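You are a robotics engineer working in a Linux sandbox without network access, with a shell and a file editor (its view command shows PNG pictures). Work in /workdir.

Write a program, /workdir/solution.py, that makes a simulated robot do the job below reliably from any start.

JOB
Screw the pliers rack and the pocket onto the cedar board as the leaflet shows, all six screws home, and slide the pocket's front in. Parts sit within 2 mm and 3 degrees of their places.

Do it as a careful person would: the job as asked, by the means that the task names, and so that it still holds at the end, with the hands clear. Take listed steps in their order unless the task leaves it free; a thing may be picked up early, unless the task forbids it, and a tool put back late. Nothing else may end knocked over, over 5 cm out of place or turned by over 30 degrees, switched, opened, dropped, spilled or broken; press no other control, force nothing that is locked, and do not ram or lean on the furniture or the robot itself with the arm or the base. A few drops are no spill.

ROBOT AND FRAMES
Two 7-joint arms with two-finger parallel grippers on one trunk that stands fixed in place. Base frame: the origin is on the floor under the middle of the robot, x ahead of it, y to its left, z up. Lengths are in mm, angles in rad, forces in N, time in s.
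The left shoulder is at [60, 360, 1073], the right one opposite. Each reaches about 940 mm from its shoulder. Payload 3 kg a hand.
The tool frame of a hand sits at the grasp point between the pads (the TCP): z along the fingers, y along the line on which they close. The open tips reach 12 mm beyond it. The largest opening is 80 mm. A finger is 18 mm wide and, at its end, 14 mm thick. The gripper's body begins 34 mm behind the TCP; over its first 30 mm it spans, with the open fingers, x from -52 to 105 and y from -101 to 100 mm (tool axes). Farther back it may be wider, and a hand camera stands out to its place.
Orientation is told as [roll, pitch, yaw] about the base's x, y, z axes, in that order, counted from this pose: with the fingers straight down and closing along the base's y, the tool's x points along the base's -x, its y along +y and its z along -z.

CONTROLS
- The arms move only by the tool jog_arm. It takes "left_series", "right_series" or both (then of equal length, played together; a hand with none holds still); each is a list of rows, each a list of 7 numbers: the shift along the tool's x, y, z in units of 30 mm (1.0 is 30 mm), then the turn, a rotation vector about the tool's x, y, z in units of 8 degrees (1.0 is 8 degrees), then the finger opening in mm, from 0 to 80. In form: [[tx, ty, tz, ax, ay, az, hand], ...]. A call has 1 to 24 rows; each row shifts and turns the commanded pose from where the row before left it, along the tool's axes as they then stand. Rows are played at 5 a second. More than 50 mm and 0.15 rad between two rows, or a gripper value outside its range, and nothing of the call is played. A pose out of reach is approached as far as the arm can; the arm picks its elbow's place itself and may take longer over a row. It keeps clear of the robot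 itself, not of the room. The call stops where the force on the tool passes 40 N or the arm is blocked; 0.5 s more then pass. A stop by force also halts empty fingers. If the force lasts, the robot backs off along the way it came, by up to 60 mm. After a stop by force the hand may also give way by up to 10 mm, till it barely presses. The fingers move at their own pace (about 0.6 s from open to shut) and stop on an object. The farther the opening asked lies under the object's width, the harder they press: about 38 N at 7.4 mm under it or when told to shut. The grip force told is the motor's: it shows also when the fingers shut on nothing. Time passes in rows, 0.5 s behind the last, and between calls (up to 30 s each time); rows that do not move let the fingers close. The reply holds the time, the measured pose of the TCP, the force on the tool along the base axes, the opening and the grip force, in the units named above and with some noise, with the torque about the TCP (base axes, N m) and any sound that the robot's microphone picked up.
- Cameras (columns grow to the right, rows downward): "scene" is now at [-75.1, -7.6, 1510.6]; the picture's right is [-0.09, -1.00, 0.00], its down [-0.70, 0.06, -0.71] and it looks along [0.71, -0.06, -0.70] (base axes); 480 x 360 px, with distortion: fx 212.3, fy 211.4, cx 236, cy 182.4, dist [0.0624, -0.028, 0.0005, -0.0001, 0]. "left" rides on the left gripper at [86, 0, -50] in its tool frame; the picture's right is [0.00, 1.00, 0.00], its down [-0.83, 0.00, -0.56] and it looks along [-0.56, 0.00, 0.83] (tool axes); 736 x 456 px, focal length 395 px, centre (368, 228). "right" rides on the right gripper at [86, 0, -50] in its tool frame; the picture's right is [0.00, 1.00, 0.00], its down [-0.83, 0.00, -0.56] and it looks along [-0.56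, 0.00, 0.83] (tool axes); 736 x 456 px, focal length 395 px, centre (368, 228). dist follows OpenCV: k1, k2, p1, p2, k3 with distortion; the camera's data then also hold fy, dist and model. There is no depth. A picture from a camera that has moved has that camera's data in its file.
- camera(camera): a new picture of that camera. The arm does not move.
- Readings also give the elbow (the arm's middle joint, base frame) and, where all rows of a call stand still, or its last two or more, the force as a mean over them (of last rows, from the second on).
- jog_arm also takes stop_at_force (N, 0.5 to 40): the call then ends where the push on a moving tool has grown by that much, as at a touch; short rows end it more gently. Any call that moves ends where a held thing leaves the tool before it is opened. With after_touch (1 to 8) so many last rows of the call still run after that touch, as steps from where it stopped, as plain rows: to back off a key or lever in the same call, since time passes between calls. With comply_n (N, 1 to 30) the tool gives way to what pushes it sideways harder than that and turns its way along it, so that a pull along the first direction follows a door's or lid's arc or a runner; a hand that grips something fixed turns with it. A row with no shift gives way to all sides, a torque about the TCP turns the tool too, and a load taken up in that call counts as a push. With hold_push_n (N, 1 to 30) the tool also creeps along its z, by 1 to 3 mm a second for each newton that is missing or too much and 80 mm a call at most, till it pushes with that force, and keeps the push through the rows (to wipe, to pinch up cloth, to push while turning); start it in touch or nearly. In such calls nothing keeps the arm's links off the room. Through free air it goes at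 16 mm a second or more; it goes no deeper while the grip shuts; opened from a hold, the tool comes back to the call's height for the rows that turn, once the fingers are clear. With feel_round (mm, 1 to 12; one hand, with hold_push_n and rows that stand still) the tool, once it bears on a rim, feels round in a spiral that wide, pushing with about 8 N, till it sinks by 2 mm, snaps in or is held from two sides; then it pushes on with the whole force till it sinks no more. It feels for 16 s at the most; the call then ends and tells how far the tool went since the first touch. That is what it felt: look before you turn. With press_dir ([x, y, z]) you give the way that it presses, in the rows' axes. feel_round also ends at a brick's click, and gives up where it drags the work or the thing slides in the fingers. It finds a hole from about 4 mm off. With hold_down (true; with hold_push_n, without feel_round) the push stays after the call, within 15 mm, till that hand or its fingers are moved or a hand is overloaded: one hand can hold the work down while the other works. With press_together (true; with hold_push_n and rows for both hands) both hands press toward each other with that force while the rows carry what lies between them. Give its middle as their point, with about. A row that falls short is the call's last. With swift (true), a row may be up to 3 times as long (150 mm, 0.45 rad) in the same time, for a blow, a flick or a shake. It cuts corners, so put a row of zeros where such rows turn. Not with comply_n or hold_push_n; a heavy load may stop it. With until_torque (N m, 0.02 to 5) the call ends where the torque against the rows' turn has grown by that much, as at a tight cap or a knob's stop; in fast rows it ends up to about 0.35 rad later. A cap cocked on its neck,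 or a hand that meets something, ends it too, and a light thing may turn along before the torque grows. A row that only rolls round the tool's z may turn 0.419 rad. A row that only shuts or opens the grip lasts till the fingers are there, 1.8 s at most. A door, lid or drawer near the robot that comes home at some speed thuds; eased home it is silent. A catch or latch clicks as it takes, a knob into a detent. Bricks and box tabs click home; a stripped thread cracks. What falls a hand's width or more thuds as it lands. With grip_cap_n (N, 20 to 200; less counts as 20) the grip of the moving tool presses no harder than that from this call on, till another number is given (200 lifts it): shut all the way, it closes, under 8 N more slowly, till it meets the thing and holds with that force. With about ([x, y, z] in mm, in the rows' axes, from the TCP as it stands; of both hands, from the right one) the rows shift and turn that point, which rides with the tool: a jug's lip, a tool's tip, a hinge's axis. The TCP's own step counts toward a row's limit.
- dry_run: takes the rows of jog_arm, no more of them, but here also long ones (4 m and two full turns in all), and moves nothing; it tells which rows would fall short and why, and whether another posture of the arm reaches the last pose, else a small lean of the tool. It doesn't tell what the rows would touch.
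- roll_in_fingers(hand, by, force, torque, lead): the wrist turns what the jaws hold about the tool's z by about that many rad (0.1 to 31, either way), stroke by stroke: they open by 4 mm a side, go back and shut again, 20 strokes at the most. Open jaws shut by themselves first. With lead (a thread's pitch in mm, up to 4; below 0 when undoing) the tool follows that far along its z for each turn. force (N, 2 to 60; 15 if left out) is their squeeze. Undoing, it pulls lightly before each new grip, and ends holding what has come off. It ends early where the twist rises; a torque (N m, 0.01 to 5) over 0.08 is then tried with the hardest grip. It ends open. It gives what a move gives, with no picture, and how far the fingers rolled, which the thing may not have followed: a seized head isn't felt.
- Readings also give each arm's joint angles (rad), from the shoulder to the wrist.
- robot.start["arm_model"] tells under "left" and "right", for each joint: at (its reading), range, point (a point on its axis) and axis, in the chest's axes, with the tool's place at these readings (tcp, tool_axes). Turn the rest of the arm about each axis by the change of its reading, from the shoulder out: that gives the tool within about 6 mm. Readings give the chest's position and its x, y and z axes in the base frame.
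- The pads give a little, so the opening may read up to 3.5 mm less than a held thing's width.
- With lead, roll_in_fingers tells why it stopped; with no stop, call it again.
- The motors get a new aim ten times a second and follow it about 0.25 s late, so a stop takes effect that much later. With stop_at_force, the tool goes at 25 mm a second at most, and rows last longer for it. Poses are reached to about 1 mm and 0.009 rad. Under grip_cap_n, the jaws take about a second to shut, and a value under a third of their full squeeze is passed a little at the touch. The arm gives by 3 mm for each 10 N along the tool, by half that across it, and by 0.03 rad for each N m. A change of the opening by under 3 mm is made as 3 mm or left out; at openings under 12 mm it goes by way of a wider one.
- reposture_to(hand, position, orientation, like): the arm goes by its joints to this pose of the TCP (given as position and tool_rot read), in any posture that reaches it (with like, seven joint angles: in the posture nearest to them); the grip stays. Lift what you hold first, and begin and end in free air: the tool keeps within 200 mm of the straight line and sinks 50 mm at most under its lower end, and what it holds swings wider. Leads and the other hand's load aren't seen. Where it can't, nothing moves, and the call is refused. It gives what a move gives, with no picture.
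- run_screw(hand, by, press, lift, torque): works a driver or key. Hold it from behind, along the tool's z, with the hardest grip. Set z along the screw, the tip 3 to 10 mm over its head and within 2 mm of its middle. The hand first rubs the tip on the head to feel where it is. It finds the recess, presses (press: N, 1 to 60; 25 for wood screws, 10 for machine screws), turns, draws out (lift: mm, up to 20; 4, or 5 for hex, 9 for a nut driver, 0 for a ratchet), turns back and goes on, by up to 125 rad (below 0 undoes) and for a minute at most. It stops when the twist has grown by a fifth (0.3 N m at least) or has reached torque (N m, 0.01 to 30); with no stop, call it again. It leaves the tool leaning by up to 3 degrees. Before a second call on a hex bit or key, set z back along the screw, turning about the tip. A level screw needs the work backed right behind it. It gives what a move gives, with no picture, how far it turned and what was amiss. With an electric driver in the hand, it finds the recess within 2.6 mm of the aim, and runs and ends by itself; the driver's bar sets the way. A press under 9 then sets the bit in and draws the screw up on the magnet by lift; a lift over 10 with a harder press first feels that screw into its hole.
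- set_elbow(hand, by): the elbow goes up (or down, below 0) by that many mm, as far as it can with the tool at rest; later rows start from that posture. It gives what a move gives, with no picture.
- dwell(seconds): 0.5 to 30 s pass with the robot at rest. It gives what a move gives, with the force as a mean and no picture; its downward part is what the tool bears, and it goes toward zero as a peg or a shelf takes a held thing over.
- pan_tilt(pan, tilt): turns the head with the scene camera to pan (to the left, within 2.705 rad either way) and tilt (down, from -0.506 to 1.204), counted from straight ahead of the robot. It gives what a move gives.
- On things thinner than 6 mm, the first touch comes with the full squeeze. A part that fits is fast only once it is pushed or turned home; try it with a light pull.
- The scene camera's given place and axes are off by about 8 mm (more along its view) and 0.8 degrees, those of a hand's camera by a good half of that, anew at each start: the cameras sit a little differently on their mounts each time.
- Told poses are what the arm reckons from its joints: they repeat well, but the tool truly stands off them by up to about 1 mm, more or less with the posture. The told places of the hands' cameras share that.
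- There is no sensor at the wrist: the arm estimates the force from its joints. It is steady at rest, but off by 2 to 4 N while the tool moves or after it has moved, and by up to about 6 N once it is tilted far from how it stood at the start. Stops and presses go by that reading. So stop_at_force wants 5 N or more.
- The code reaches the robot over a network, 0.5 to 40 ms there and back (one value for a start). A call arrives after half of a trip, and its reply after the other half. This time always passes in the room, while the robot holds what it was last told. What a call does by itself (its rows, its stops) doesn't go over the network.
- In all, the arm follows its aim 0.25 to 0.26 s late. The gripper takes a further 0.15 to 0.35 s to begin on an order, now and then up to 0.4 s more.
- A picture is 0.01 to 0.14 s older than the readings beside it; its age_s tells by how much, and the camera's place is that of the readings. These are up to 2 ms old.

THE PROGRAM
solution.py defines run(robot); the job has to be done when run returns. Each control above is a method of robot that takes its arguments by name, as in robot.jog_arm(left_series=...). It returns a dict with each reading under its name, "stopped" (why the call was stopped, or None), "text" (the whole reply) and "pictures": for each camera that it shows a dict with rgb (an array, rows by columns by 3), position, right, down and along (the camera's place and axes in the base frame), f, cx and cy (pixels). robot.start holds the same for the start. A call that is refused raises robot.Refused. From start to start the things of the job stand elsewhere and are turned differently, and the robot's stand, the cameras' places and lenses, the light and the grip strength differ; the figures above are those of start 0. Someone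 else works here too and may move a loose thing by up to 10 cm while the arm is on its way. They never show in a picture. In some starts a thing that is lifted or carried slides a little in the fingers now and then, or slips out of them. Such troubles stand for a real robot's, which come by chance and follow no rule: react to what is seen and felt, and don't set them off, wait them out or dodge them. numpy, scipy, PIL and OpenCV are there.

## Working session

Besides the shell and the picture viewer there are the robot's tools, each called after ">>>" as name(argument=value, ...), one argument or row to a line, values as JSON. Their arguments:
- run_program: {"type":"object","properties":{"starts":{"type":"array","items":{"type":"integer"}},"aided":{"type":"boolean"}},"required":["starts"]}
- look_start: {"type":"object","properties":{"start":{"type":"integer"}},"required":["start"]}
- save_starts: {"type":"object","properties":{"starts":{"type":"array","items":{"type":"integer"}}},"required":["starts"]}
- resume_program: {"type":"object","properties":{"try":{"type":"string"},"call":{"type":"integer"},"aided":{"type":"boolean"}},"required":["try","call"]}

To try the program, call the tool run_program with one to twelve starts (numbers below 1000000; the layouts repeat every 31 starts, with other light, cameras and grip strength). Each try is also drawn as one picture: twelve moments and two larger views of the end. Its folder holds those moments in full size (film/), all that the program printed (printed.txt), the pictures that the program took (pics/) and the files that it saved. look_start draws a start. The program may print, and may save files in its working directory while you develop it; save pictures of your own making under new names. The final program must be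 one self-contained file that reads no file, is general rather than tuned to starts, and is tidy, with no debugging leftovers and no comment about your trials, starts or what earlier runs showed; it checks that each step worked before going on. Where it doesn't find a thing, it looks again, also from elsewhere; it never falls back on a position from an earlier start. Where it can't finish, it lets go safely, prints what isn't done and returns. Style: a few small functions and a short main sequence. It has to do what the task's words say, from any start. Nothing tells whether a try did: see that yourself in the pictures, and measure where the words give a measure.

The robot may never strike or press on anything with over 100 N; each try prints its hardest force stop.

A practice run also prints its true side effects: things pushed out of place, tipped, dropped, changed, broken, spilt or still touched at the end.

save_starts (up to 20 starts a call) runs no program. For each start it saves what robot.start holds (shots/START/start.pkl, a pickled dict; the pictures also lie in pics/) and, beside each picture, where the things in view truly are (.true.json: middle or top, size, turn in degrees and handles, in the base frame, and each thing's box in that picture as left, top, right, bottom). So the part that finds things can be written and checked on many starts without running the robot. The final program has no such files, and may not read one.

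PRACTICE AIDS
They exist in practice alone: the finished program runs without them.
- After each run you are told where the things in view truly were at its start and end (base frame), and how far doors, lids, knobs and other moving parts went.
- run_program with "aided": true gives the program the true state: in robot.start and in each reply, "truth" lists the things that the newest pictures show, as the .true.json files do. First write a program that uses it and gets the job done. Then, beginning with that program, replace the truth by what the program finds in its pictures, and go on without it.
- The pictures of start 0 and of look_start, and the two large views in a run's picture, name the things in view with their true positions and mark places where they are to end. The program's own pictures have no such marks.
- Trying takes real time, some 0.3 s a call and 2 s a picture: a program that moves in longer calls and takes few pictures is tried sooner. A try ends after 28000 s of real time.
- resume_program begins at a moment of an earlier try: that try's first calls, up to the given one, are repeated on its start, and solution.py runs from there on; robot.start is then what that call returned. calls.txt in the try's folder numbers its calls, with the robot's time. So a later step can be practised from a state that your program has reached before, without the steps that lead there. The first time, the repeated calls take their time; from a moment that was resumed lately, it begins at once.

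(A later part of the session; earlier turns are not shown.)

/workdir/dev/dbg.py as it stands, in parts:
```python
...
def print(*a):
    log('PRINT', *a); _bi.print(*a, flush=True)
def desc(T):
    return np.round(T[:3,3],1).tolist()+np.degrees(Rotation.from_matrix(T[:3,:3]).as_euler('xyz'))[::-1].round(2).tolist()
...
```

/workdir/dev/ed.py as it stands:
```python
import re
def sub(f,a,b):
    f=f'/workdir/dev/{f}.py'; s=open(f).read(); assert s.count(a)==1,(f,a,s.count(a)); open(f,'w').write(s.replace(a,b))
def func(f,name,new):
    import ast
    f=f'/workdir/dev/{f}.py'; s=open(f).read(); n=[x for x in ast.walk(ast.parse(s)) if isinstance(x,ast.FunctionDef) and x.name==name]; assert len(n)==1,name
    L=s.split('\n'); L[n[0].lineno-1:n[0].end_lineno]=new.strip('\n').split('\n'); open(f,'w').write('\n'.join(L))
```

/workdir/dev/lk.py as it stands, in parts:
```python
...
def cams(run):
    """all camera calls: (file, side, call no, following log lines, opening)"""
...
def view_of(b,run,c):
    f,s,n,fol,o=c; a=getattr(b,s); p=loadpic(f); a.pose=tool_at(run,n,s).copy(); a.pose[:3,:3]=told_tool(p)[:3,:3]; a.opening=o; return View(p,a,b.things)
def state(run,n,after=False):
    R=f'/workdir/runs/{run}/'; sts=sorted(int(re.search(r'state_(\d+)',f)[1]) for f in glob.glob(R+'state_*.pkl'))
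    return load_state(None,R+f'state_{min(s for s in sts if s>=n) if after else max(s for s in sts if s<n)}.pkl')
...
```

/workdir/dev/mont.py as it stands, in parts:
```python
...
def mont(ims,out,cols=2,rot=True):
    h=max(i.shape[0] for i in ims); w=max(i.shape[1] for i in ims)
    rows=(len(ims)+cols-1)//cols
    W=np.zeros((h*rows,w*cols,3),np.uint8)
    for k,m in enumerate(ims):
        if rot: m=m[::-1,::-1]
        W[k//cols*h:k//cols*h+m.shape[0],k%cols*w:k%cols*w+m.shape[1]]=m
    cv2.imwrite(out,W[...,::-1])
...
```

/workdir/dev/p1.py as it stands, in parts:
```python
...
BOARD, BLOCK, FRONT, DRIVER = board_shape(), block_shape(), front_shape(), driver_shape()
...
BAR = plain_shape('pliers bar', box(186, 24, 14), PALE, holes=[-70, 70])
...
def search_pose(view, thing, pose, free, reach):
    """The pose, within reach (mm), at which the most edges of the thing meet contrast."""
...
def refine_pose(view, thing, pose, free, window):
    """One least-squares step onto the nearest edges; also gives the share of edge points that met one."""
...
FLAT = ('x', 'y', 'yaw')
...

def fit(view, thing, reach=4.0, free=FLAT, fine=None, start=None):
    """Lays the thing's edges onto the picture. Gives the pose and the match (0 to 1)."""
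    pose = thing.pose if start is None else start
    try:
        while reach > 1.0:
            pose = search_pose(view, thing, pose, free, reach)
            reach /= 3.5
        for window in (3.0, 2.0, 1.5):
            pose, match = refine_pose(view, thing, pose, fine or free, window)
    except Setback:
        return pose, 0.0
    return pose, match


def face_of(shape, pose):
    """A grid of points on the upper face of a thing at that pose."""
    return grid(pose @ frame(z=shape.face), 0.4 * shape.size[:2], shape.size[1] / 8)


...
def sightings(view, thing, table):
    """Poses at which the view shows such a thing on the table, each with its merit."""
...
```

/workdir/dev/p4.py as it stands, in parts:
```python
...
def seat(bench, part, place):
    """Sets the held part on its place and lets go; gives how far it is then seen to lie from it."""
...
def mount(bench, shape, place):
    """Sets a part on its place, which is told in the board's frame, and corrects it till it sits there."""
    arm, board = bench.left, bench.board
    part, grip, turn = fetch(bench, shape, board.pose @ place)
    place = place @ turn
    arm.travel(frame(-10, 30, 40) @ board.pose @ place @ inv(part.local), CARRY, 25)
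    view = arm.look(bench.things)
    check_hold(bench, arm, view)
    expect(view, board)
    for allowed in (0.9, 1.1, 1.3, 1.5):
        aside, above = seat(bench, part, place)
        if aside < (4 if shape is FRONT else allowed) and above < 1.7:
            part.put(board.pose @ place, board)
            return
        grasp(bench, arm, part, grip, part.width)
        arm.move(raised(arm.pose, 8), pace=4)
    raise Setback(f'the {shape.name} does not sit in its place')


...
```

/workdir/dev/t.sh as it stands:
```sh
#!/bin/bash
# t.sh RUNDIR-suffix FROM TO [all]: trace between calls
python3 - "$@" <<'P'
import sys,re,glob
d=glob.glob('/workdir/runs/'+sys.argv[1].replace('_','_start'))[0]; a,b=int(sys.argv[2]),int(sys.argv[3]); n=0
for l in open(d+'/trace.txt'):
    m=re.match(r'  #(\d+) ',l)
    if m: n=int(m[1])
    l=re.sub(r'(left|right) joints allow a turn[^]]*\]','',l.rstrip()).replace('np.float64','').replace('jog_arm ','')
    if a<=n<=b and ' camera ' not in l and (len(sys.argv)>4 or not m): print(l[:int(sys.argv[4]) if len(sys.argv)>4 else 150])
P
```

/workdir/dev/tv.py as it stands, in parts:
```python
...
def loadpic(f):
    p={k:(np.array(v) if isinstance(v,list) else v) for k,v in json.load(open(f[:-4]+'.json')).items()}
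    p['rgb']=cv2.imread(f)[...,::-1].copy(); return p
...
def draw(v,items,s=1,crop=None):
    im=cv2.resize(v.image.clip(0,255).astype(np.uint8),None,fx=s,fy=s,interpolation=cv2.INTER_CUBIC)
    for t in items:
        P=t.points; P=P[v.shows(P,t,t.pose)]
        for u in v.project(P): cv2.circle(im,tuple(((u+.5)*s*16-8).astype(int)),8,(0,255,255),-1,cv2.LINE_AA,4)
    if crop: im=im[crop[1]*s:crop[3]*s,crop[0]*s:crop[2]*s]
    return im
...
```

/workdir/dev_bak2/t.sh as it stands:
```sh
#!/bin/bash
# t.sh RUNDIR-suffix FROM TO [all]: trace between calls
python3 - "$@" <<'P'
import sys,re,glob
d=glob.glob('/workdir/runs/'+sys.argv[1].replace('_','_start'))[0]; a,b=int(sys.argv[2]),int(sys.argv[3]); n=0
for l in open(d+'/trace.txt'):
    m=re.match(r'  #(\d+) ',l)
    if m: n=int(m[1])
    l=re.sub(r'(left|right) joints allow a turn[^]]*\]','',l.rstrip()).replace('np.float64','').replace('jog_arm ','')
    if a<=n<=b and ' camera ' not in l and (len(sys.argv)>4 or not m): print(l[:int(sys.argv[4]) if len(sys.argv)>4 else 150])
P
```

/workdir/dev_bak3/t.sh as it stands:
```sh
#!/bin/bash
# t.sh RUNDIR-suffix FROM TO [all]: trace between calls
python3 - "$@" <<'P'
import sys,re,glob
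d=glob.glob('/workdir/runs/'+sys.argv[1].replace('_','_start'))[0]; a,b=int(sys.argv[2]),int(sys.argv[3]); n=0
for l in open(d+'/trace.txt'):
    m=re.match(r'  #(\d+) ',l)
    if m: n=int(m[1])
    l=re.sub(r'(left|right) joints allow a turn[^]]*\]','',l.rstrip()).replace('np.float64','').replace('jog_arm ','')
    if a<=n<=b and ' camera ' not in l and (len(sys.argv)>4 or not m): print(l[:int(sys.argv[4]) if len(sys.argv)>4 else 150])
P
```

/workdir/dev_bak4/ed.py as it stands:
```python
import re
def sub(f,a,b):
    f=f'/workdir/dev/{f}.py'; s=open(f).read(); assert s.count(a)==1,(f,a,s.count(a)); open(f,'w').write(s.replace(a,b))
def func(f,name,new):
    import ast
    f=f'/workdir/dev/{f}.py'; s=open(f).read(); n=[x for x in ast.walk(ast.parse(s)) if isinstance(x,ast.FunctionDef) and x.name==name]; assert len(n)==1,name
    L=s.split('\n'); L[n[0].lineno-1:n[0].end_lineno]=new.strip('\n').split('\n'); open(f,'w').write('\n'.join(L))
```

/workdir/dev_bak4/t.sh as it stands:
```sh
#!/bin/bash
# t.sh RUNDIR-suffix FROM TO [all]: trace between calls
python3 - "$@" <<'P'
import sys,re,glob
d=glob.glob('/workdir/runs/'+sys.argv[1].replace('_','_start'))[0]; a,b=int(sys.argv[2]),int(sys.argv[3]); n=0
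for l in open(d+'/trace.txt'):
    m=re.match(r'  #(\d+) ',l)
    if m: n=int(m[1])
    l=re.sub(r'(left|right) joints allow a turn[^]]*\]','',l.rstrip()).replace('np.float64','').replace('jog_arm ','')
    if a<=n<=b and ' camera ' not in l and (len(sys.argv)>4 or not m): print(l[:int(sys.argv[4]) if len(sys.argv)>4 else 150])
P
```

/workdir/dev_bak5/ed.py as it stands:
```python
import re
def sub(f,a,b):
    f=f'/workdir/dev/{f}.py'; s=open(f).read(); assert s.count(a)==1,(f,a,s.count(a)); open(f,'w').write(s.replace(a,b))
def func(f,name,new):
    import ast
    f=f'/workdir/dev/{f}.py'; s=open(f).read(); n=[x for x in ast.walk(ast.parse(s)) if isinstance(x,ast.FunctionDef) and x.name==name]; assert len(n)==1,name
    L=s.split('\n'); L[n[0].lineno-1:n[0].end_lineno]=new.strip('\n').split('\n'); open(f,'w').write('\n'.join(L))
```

```bash
cd /workdir/dev; python3 - <<'E'
from ed import *
func('p1','fit','''
def fit(view, thing, reach=4.0, free=FLAT, fine=None, start=None):
    """Lays the thing's edges onto the picture, from where it is and from the best place within reach.

    Gives the pose and the match (0 to 1)."""
    poses, fits = [thing.pose if start is None else start], []
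    try:
        while reach > 1.0:
            poses[1:] = [search_pose(view, thing, poses[-1], free, reach)]
            reach /= 3.5
        for pose in poses[::-1]:
            for window in (3.0, 2.0, 1.5):
                pose, match = refine_pose(view, thing, pose, fine or free, window)
            fits.append((pose, match))
    except Setback:
        fits.append((poses[-1], 0.0))
    return max(fits, key=lambda found: found[1])
''')
sub('p4','''    for allowed in (0.9, 1.1, 1.3, 1.5):
        aside, above = seat(bench, part, place)
        if aside < (4 if shape is FRONT else allowed) and above < 1.7:''','''    for allowed in np.array([0.9, 1.1, 1.3, 1.5]) + {BAR: 0.6, FRONT: 3}.get(shape, 0):
        aside, above = seat(bench, part, place)
        if aside < allowed and above < 1.7:''')
E
cd ..; python3 dev/sum.py 037_128 | cut -c1-300; dev/t.sh 037_128 0 60 | grep -v settle | cut -c1-130 | head -70
```

```text
##### 037_start128
0 get ready: !!tool block.
14 get ready: !!tool block.
28 get ready: park park park park
134 place left spacer: M[1.95 2.73 0.94] M[2.37 2.8 0.95] M[5.4 2.98 0.84] M[2.48 2.84 0.97] !!the spacer does not sit in its place.
206 get ready: park
220 place left spacer: M[1.92 2.83 0.97] M[1.78 2.82 0.97] !!the spacer is not seen on the board.
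271 get ready:
278 place left spacer: !!it is not clear which way round a spacer lies.
281 get ready:
288 place left spacer: park M[1.94 2.72 0.82] M[2.53 3.28 0.85] M[7.1 1.31 0.54] !!the left hand has met something.
364 get ready: !!spacer.
385 get ready:
406 place left spacer: !!the spacer is not where it was seen.
408 clear hands: !!place the left spacer
STATE 0
=== STEP get ready
found board [783.8, -184.9, 740.0, -91.03] 1.51
found screw stand [620.2, -323.5, 740.0, -111.08] 1.75
found pliers bar [588.9, -142.8, 740.0, -80.73] 1.81
found pocket front [816.2, 278.1, 740.0, -30.67] 1.65
found spacer [611.1, 94.4, 740.0, 3.61] 1.91
found spacer [641.4, 204.6, 740.0, -33.38] 1.89
found grooved block [828.1, 40.0, 740.0, 28.75] 1.77
found grooved block [879.4, 194.9, 740.0, -159.41] 1.73
PRINT Trying to get ready: not found: tool block.
STATE 14
=== STEP get ready
confirm board [788.3, -185.6, 734.7, -91.05] [6.99 0.   0.96 0.84]
confirm screw stand [620.2, -323.4, 740.0, -111.11] [0.11 0.   0.83 0.78]
confirm pliers bar [589.0, -143.8, 740.0, -80.74] [1.01 0.   0.91 0.97]
confirm pocket front [816.8, 278.1, 740.0, -30.56] [0.59 0.   0.88 0.97]
confirm spacer [641.8, 204.5, 740.0, -33.38] [0.37 0.   0.98 0.96]
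confirm spacer [611.4, 94.3, 740.0, 3.6] [0.4  0.   0.99 0.95]
confirm grooved block [880.1, 194.8, 740.0, -159.6] [0.69 0.   0.89 0.95]
confirm grooved block [827.3, 42.9, 740.0, 27.79] [2.97 0.02 0.94 0.94]
PRINT Trying to get ready: not found: tool block.
STATE 28
=== STEP get ready
confirm board [788.0, -185.3, 734.8, -91.02] [0.43 0.   0.95 0.85]
confirm screw stand [620.0, -323.3, 740.0, -111.09] [0.23 0.   0.89 0.78]
confirm pliers bar [588.6, -143.0, 740.0, -80.73] [0.87 0.   0.94 0.97]
confirm pocket front [816.7, 278.1, 740.0, -30.59] [0.14 0.   0.88 0.97]
confirm spacer [641.9, 204.4, 740.0, -33.43] [0.1  0.   0.97 0.96]
confirm spacer [611.4, 94.3, 740.0, 3.56] [0.02 0.   0.99 0.95]
confirm grooved block [879.9, 194.8, 740.0, -159.22] [0.2  0.01 0.92 0.95]
confirm grooved block [827.1, 43.0, 740.0, 27.92] [0.18 0.   0.93 0.95]
found tool block [818.0, -490.3, 740.0, -122.13] 1.22
calib right 20 [-1.11, 2.84, -8.8, 0.58, 0.47, 1.05, -0.16, -4.16, 0.77, -0.86] [0.07 0.17 0.4 ]
calib left 20 [-5.68, 2.4, 2.5, -0.71, 1.59, -0.21, 1.02, -0.69, 0.11, -0.24] [0.09 0.25 0.28]
```

```bash
cd /workdir; dev/t.sh 037_128 128 206 | grep -v settle | cut -c1-130 | head -44; cd dev; python3 - <<'E'
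from lk import *
run='037_start128'; L=cams(run); ims=[]
for c in L[:8]:
    if c[1]=='right': ims.append(loadpic(c[0])['rgb']); print(c[2],c[0])
mont(ims,'/workdir/pics/m.png',cols=2)
E
```

```text
confirm board [671.3, -10.1, 740.5, -93.27] [2.135e+01 1.000e-02 5.400e-01 8.100e-01]
STATE 134
=== STEP place the left spacer
confirm spacer [600.5, 240.7, 740.0, -0.16] [0.91 0.   0.96 0.53]
marks spacer [0.138 0.011]
confirm spacer [740.5, 360.3, 740.0, -0.21] [0.58 0.   0.96 0.57]
marks spacer [0.122 0.008]
confirm spacer [600.5, 240.7, 740.0, -0.15] [0.03 0.   0.94 0.33]
grasp [-0.1, -0.7, 0.0, -0.05, 0.0, 0.0] [-0.5, -0.4, 0.6, -0.2, 0.35, -0.02] 0.92
hold spacer [-0.1, 0.1, 0.4, 0.2, -0.36, 0.19] 0.94 1.0
confirm board [671.3, -10.9, 740.5, -93.1] [0.76 0.   0.49 0.51]
proud 2.47 ((1.014065898249934), (2.5441001890750385))
felt ((3.48982635097102), (1.9318704556815192))
confirm board [671.4, -9.9, 740.6, -93.38] [1.01 0.   0.56 0.62]
mounted spacer [0.0, 1.6, 2.7, -0.47, -0.06, -0.02] [1.95 2.73 0.94]
grasp [-0.2, -1.4, 0.0, -0.46, 0.0, 0.0] [-0.2, -0.3, 0.2, -0.49, -0.36, 0.29] 0.98
proud 2.79 ((1.03046589208413), (2.8686140800158455))
felt ((3.26511814967997), (2.6934794636936203))
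confirm board [671.5, -8.1, 740.7, -93.34] [1.73 0.   0.51 0.57]
mounted spacer [1.9, 1.0, 2.7, -0.37, -0.1, -0.03] [2.37 2.8  0.95]
grasp [0.0, -0.8, 0.0, 0.12, 0.0, 0.0] [0.0, -0.2, 0.1, 0.1, 0.14, 0.5] 1.0
proud 2.73 ((0.8126709750266015), (2.8741577365393596))
felt ((2.2328031437228524), (2.2254403565831353))
confirm board [671.8, -4.0, 740.5, -93.34] [4.17 0.   0.51 0.59]
mounted spacer [-1.8, -4.4, 2.8, -0.89, 0.22, 0.04] [5.4  2.98 0.84]
grasp [-0.2, -0.4, 0.0, -0.13, 0.0, 0.0] [-0.2, -0.3, -0.2, 0.2, 0.28, 0.0] 0.98
proud 2.73 ((0.7733916713502751), (2.764658708482557))
felt ((3.2060452121596295), (2.200397128545319))
confirm board [671.6, -3.0, 740.6, -93.36] [1.06 0.   0.48 0.52]
mounted spacer [1.0, 1.4, 2.8, -1.11, -0.07, -0.11] [2.48 2.84 0.97]
grasp [0.2, -0.1, 0.0, -0.12, 0.0, 0.0] [-0.3, -0.4, -0.2, 0.07, 0.21, -0.12] 1.0
PRINT Trying to place the left spacer: the spacer does not sit in its place.
STATE 206
=== STEP get ready
5 /workdir/runs/037_start128/pics/005_right.png
8 /workdir/runs/037_start128/pics/009_right.png
11 /workdir/runs/037_start128/pics/012_right.png
14 /workdir/runs/037_start128/pics/015_right.png
```

View /workdir/pics/m.png

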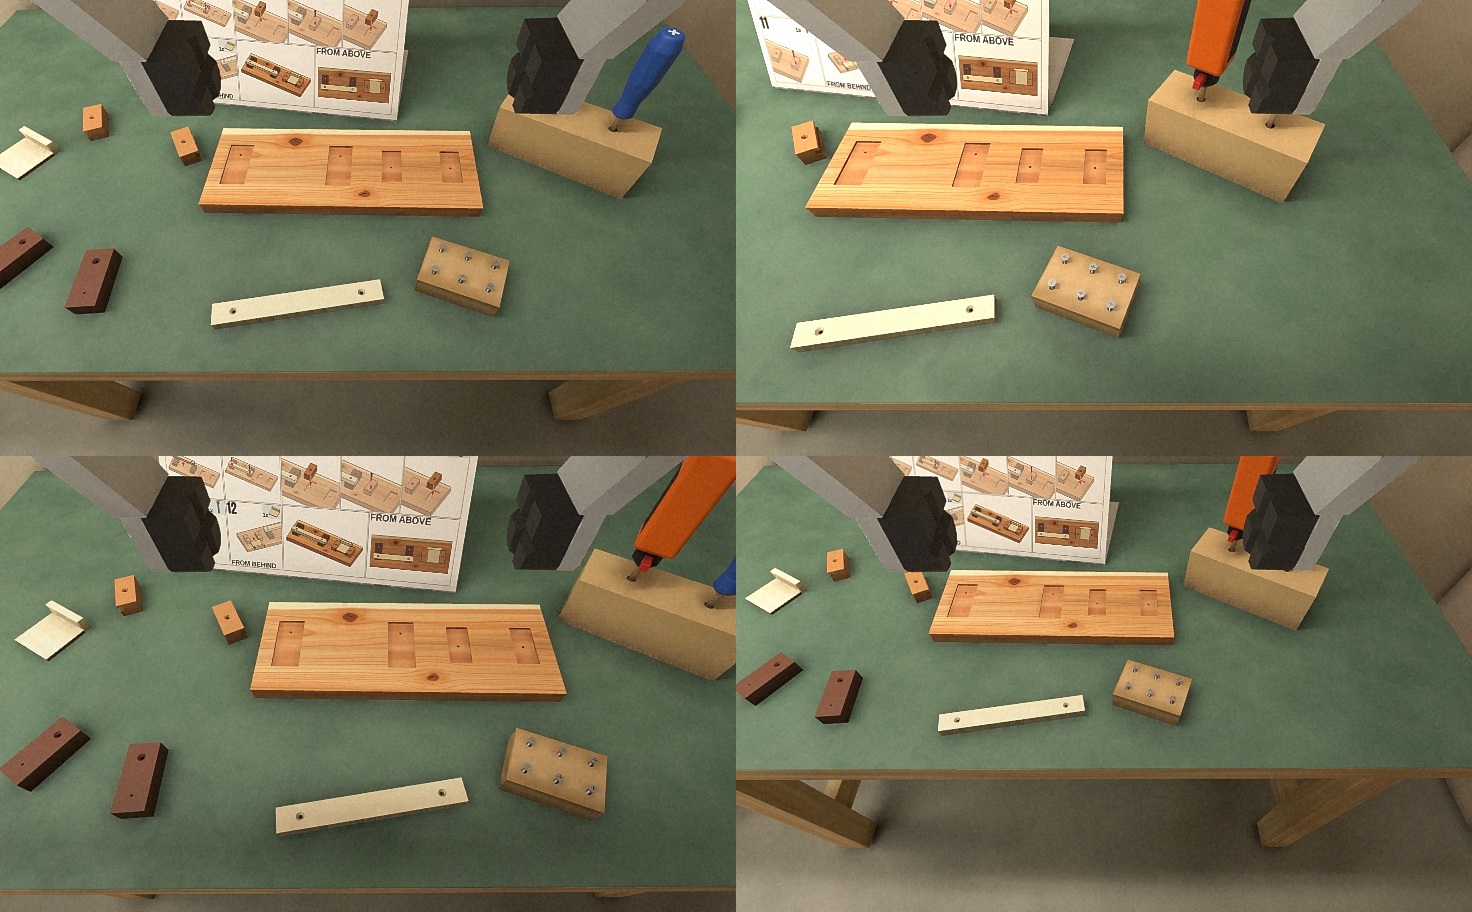

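```bash
cd /workdir; dev/t.sh 037_128 122 134 260 | cut -c1-260; cd dev; python3 - <<'E'
from lk import *
run='037_start128'; L=cams(run); ims=[]
c=[c for c in L if c[2]==134][0]; b=state(run,134,True); v=view_of(b,run,c); ims.append(draw(v,[b.board]))
for r in (16,30,45):
    p,m=fit(v,b.board,r,fine=('z',*FLAT)); print(r,desc(p),m)
print([(round(s,2),desc(p)) for s,p in sightings(v,b.board,b.table)])
mont(ims,'/workdir/pics/m.png',cols=1)
E
```

```text
  #122 {'left': 5} t=169.4 | [779.0, 440.3, 803.0] [0.004, -0.302, 0.002] F[1.7, -0.7, -0.3] T[0.03, 0.05, 0.12] o35.4 g0.1 J[-0.1, 0.8, 0.0, 1.7, 0.1, 0.3, -0.2] 
  #123 {'left': 20} t=173.9 | [645.6, -180.2, 955.3] [0.004, -0.155, -0.026] F[0.4, 0.2, -1.4] T[-0.1, -0.1, 0.17] o35.4 g0.1 J[0.8, 0.9, 0.0, 1.0, -0.1, 1.1, 0.8] 
  #124 {'left': 2} t=174.9 | [649.0, -179.3, 957.4] [-0.005, -0.147, -0.027] F[0.6, -0.9, -1.8] T[-0.01, 0.05, 0.02] o35.4 g0.1 J[0.8, 0.9, 0.0, 1.0, -0.1, 1.1, 0.8] 
confirm board [783.0, -186.4, 740.5, -91.34] [1.85 0.   0.97 0.79]
  #126 {'left': 8, 'right': 8} t=177.2 | [731.9, -33.7, 923.5] [0.0, -0.002, -0.014] F[0.8, -1.7, -1.1] T[0.11, 0.09, 0.18] o0.0 g30.4 J[0.5, 0.9, 0.0, 1.0, -0.0, 1.2, 0.5] | [726.1, -295.4, 921.9] [-0.003, 0.002, -0.023] F[-0.4, -0.4, -1.4] T[0.01, 0.06, 0.21
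  #127 {'left': 7, 'right': 7} t=179.1 | [732.5, -33.7, 793.4] [0.002, 0.0, -0.025] F[-0.1, -0.4, -1.1] T[0.13, 0.01, 0.02] o0.0 g29.9 J[0.5, 1.1, 0.0, 1.0, -0.0, 1.0, 0.5] | [727.2, -295.8, 793.0] [-0.003, 0.0, -0.023] F[0.8, 0.9, 0.6] T[0.12, 0.21, 0.23] o0.
  #128 {'left': 5, 'right': 5} t=180.6 | [733.2, -34.7, 775.4] [0.002, -0.002, -0.023] F[0.2, -0.9, -0.2] T[0.1, -0.04, 0.16] o0.0 g30.5 J[0.5, 1.2, 0.0, 1.0, -0.0, 1.0, 0.5] | [727.2, -296.9, 775.6] [0.005, 0.0, -0.014] F[-0.4, 0.8, -0.9] T[-0.05, -0.11, 0.32
  #129 {'left': 4, 'right': 4, 'hold_push_n': 10} t=181.9 | [733.7, -35.2, 771.3] [0.0, -0.002, -0.025] F[-1.4, 1.3, 10.2] T[0.0, 0.19, 0.12] o0.0 g29.7 J[0.5, 1.2, 0.0, 0.9, -0.0, 1.0, 0.5] | [727.4, -296.9, 771.5] [0.006, -0.004, -0.014] F[-2.8, -1.1, 11.0] 
  #130 {'left': 21, 'right': 21, 'hold_push_n': 10} t=186.7 | [609.4, 141.6, 771.2] [-0.002, -0.003, -0.068] F[3.7, -3.2, 10.4] T[0.08, -0.06, -0.09] o0.0 g30.4 J[0.3, 0.6, 0.0, 2.0, -0.0, 0.5, 0.3] | [592.3, -118.2, 771.7] [0.003, -0.011, -0.068] F[1.7, -3.9,
  #131 {'left': 5, 'right': 5} t=188.2 | [606.7, 141.8, 884.7] [0.0, 0.005, -0.069] F[1.0, 0.2, -1.6] T[0.14, 0.03, 0.11] o0.0 g30.7 J[0.3, 0.4, 0.0, 2.1, -0.0, 0.7, 0.3] | [590.4, -118.0, 884.9] [0.003, 0.0, -0.067] F[-1.2, -1.3, -0.3] T[0.02, 0.12, 0.13] o0.
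  #132 {'right': 13} t=191.3 | [559.6, -450.6, 1079.8] [0.002, 0.002, -0.002] F[0.1, -0.8, -0.7] T[0.14, 0.15, 0.06] o0.0 g32.3 J[0.1, -0.1, -0.2, 2.2, -0.0, 1.1, -0.2] 
  #133 {'left': 8} t=193.4 | [546.9, 0.8, 974.8] [0.0, -0.004, -0.074] F[2.0, -0.7, 0.5] T[0.16, 0.23, 0.2] o0.0 g30.6 J[0.5, 0.3, 0.1, 2.0, -0.0, 0.9, 0.6] 
confirm board [671.3, -10.1, 740.5, -93.27] [2.135e+01 1.000e-02 5.400e-01 8.100e-01]
STATE 134
=== STEP place the left spacer
16 [671.3, -10.1, 740.5, -93.27, 0.0, 0.0] 0.5425038639876353
30 [670.0, -30.6, 740.6, -93.27, 0.0, 0.0] 0.9613601236476044
45 [670.0, -30.6, 740.6, -93.27, 0.0, 0.0] 0.9629057187017002
[(np.float64(1.38), [670.4, -30.7, 740.0, -93.28, 0.0, 0.0])]
```

View /workdir/pics/m.png

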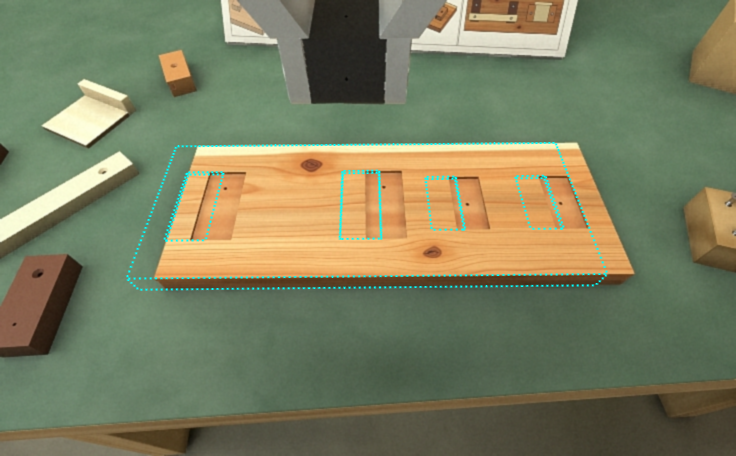

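```bash
cd /workdir; for r in runs/037_* runs/04[2]_*; do echo -n "${r: -3}: "; grep '^confirm board' $r/trace.txt | sed 's/.*\] \[//; s/\]//' | awk '{printf "%.2f\n",$3}' | sort -n | head -12 | tr '\n' ' '; echo; done; dev/t.sh 037_130 330 420 | grep -vE 'settle|^   ' | cut -c1-130 | tail -42
```

```text
125: 0.66 0.71 0.76 0.76 0.77 0.78 0.79 0.82 0.83 0.84 0.85 0.85 
126: 0.55 0.56 0.60 0.60 0.61 0.61 0.61 0.61 0.62 0.62 0.63 0.63 
127: 0.75 0.79 0.84 0.86 0.88 0.88 0.89 0.89 0.89 0.89 0.89 0.91 
128: 0.46 0.48 0.48 0.48 0.49 0.50 0.51 0.51 0.51 0.53 0.54 0.54 
130: 0.63 0.79 0.83 0.83 0.87 0.89 0.89 0.91 0.92 0.93 0.93 0.93 
131: 0.49 0.64 0.64 0.65 0.66 0.68 0.69 0.70 0.70 0.70 0.71 0.73 
133: 0.56 0.68 0.69 0.69 0.70 0.71 0.71 0.71 0.72 0.73 0.74 0.84 
137: 0.74 0.76 0.77 0.77 0.88 0.88 0.89 0.91 0.91 0.91 0.91 0.92 
131: 0.83 0.84 0.86 0.93 0.99 0.99 
confirm board [680.4, 24.5, 740.6, -81.95] [2.08 0.01 0.93 0.87]
confirm grooved block [689.6, -41.1, 756.6, 6.91] [0.57 0.03 0.91 0.72]
local [66.3, -0.1, 16.0, 88.86, 0.0, 0.0]
STATE 354
=== STEP place the right block
confirm grooved block [857.7, 281.9, 740.0, -149.21] [0.14 0.   0.95 0.71]
grasp [-0.6, 0.2, 0.0, 0.23, 0.0, 0.0] [-0.2, -0.7, -1.0, 0.13, 0.07, -0.4] 0.83
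put down grooved block [800.0, 280.0, 740.0, -179.87, 0.0, 0.0]
hold grooved block [-0.7, 0.2, -0.3, -0.23, 0.19, 0.41] 0.98 0.98
PRINT Trying to place the right block: the grooved block cannot be taken to its place.
STATE 370
=== STEP get ready
confirm board [680.1, 26.6, 740.6, -81.67] [2.04 0.   0.95 0.83]
confirm screw stand [618.3, -359.5, 740.0, -104.59] [0.23 0.   0.9  0.65]
confirm pocket front [749.6, 372.4, 740.0, -159.99] [0.1  0.01 0.97 0.8 ]
confirm grooved block [799.9, 279.0, 740.0, -179.93] [1.01 0.   0.97 0.95]
STATE 376
=== STEP place the right block
confirm grooved block [800.6, 279.5, 740.0, -179.9] [0.89 0.   0.95 0.55]
grasp [0.4, -1.1, 0.0, 0.16, 0.0, 0.0] [0.7, -0.4, -0.9, -0.19, -0.04, 0.39] 0.86
put down grooved block [800.0, 280.0, 740.0, 179.81, 0.0, 0.0]
hold grooved block [-0.5, -0.1, 0.0, 0.04, 0.82, -0.43] 0.85 0.85
PRINT Trying to place the right block: the grooved block cannot be taken to its place.
STATE 392
=== STEP get ready
confirm board [680.1, 26.9, 740.6, -81.67] [0.36 0.   0.93 0.85]
confirm screw stand [618.1, -359.6, 740.0, -104.53] [0.17 0.   0.98 0.81]
confirm pocket front [749.5, 372.5, 740.0, -159.8] [0.13 0.   0.97 0.79]
confirm grooved block [800.6, 279.3, 740.0, -179.35] [0.9  0.01 0.87 0.94]
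STATE 398
=== STEP place the right block
confirm grooved block [801.6, 279.5, 740.0, 179.66] [1.06 0.02 0.95 0.53]
grasp [0.2, -1.4, 0.0, 0.16, 0.0, 0.0] [0.2, -0.5, 0.6, 0.36, 0.03, -0.0] 0.89
put down grooved block [800.0, 280.0, 740.0, -179.64, 0.0, 0.0]
hold grooved block [-0.6, 0.1, -0.2, -0.14, 0.53, 0.07] 0.91 0.93
PRINT Trying to place the right block: the grooved block cannot be taken to its place.
STATE 414
=== STEP get ready
confirm pocket front [750.2, 372.8, 740.0, -159.88] [0.75 0.   0.93 0.81]
confirm grooved block [800.4, 275.9, 740.0, 179.16] [4.09 0.02 0.84 0.94]
STATE 420
=== STEP place the right block
```

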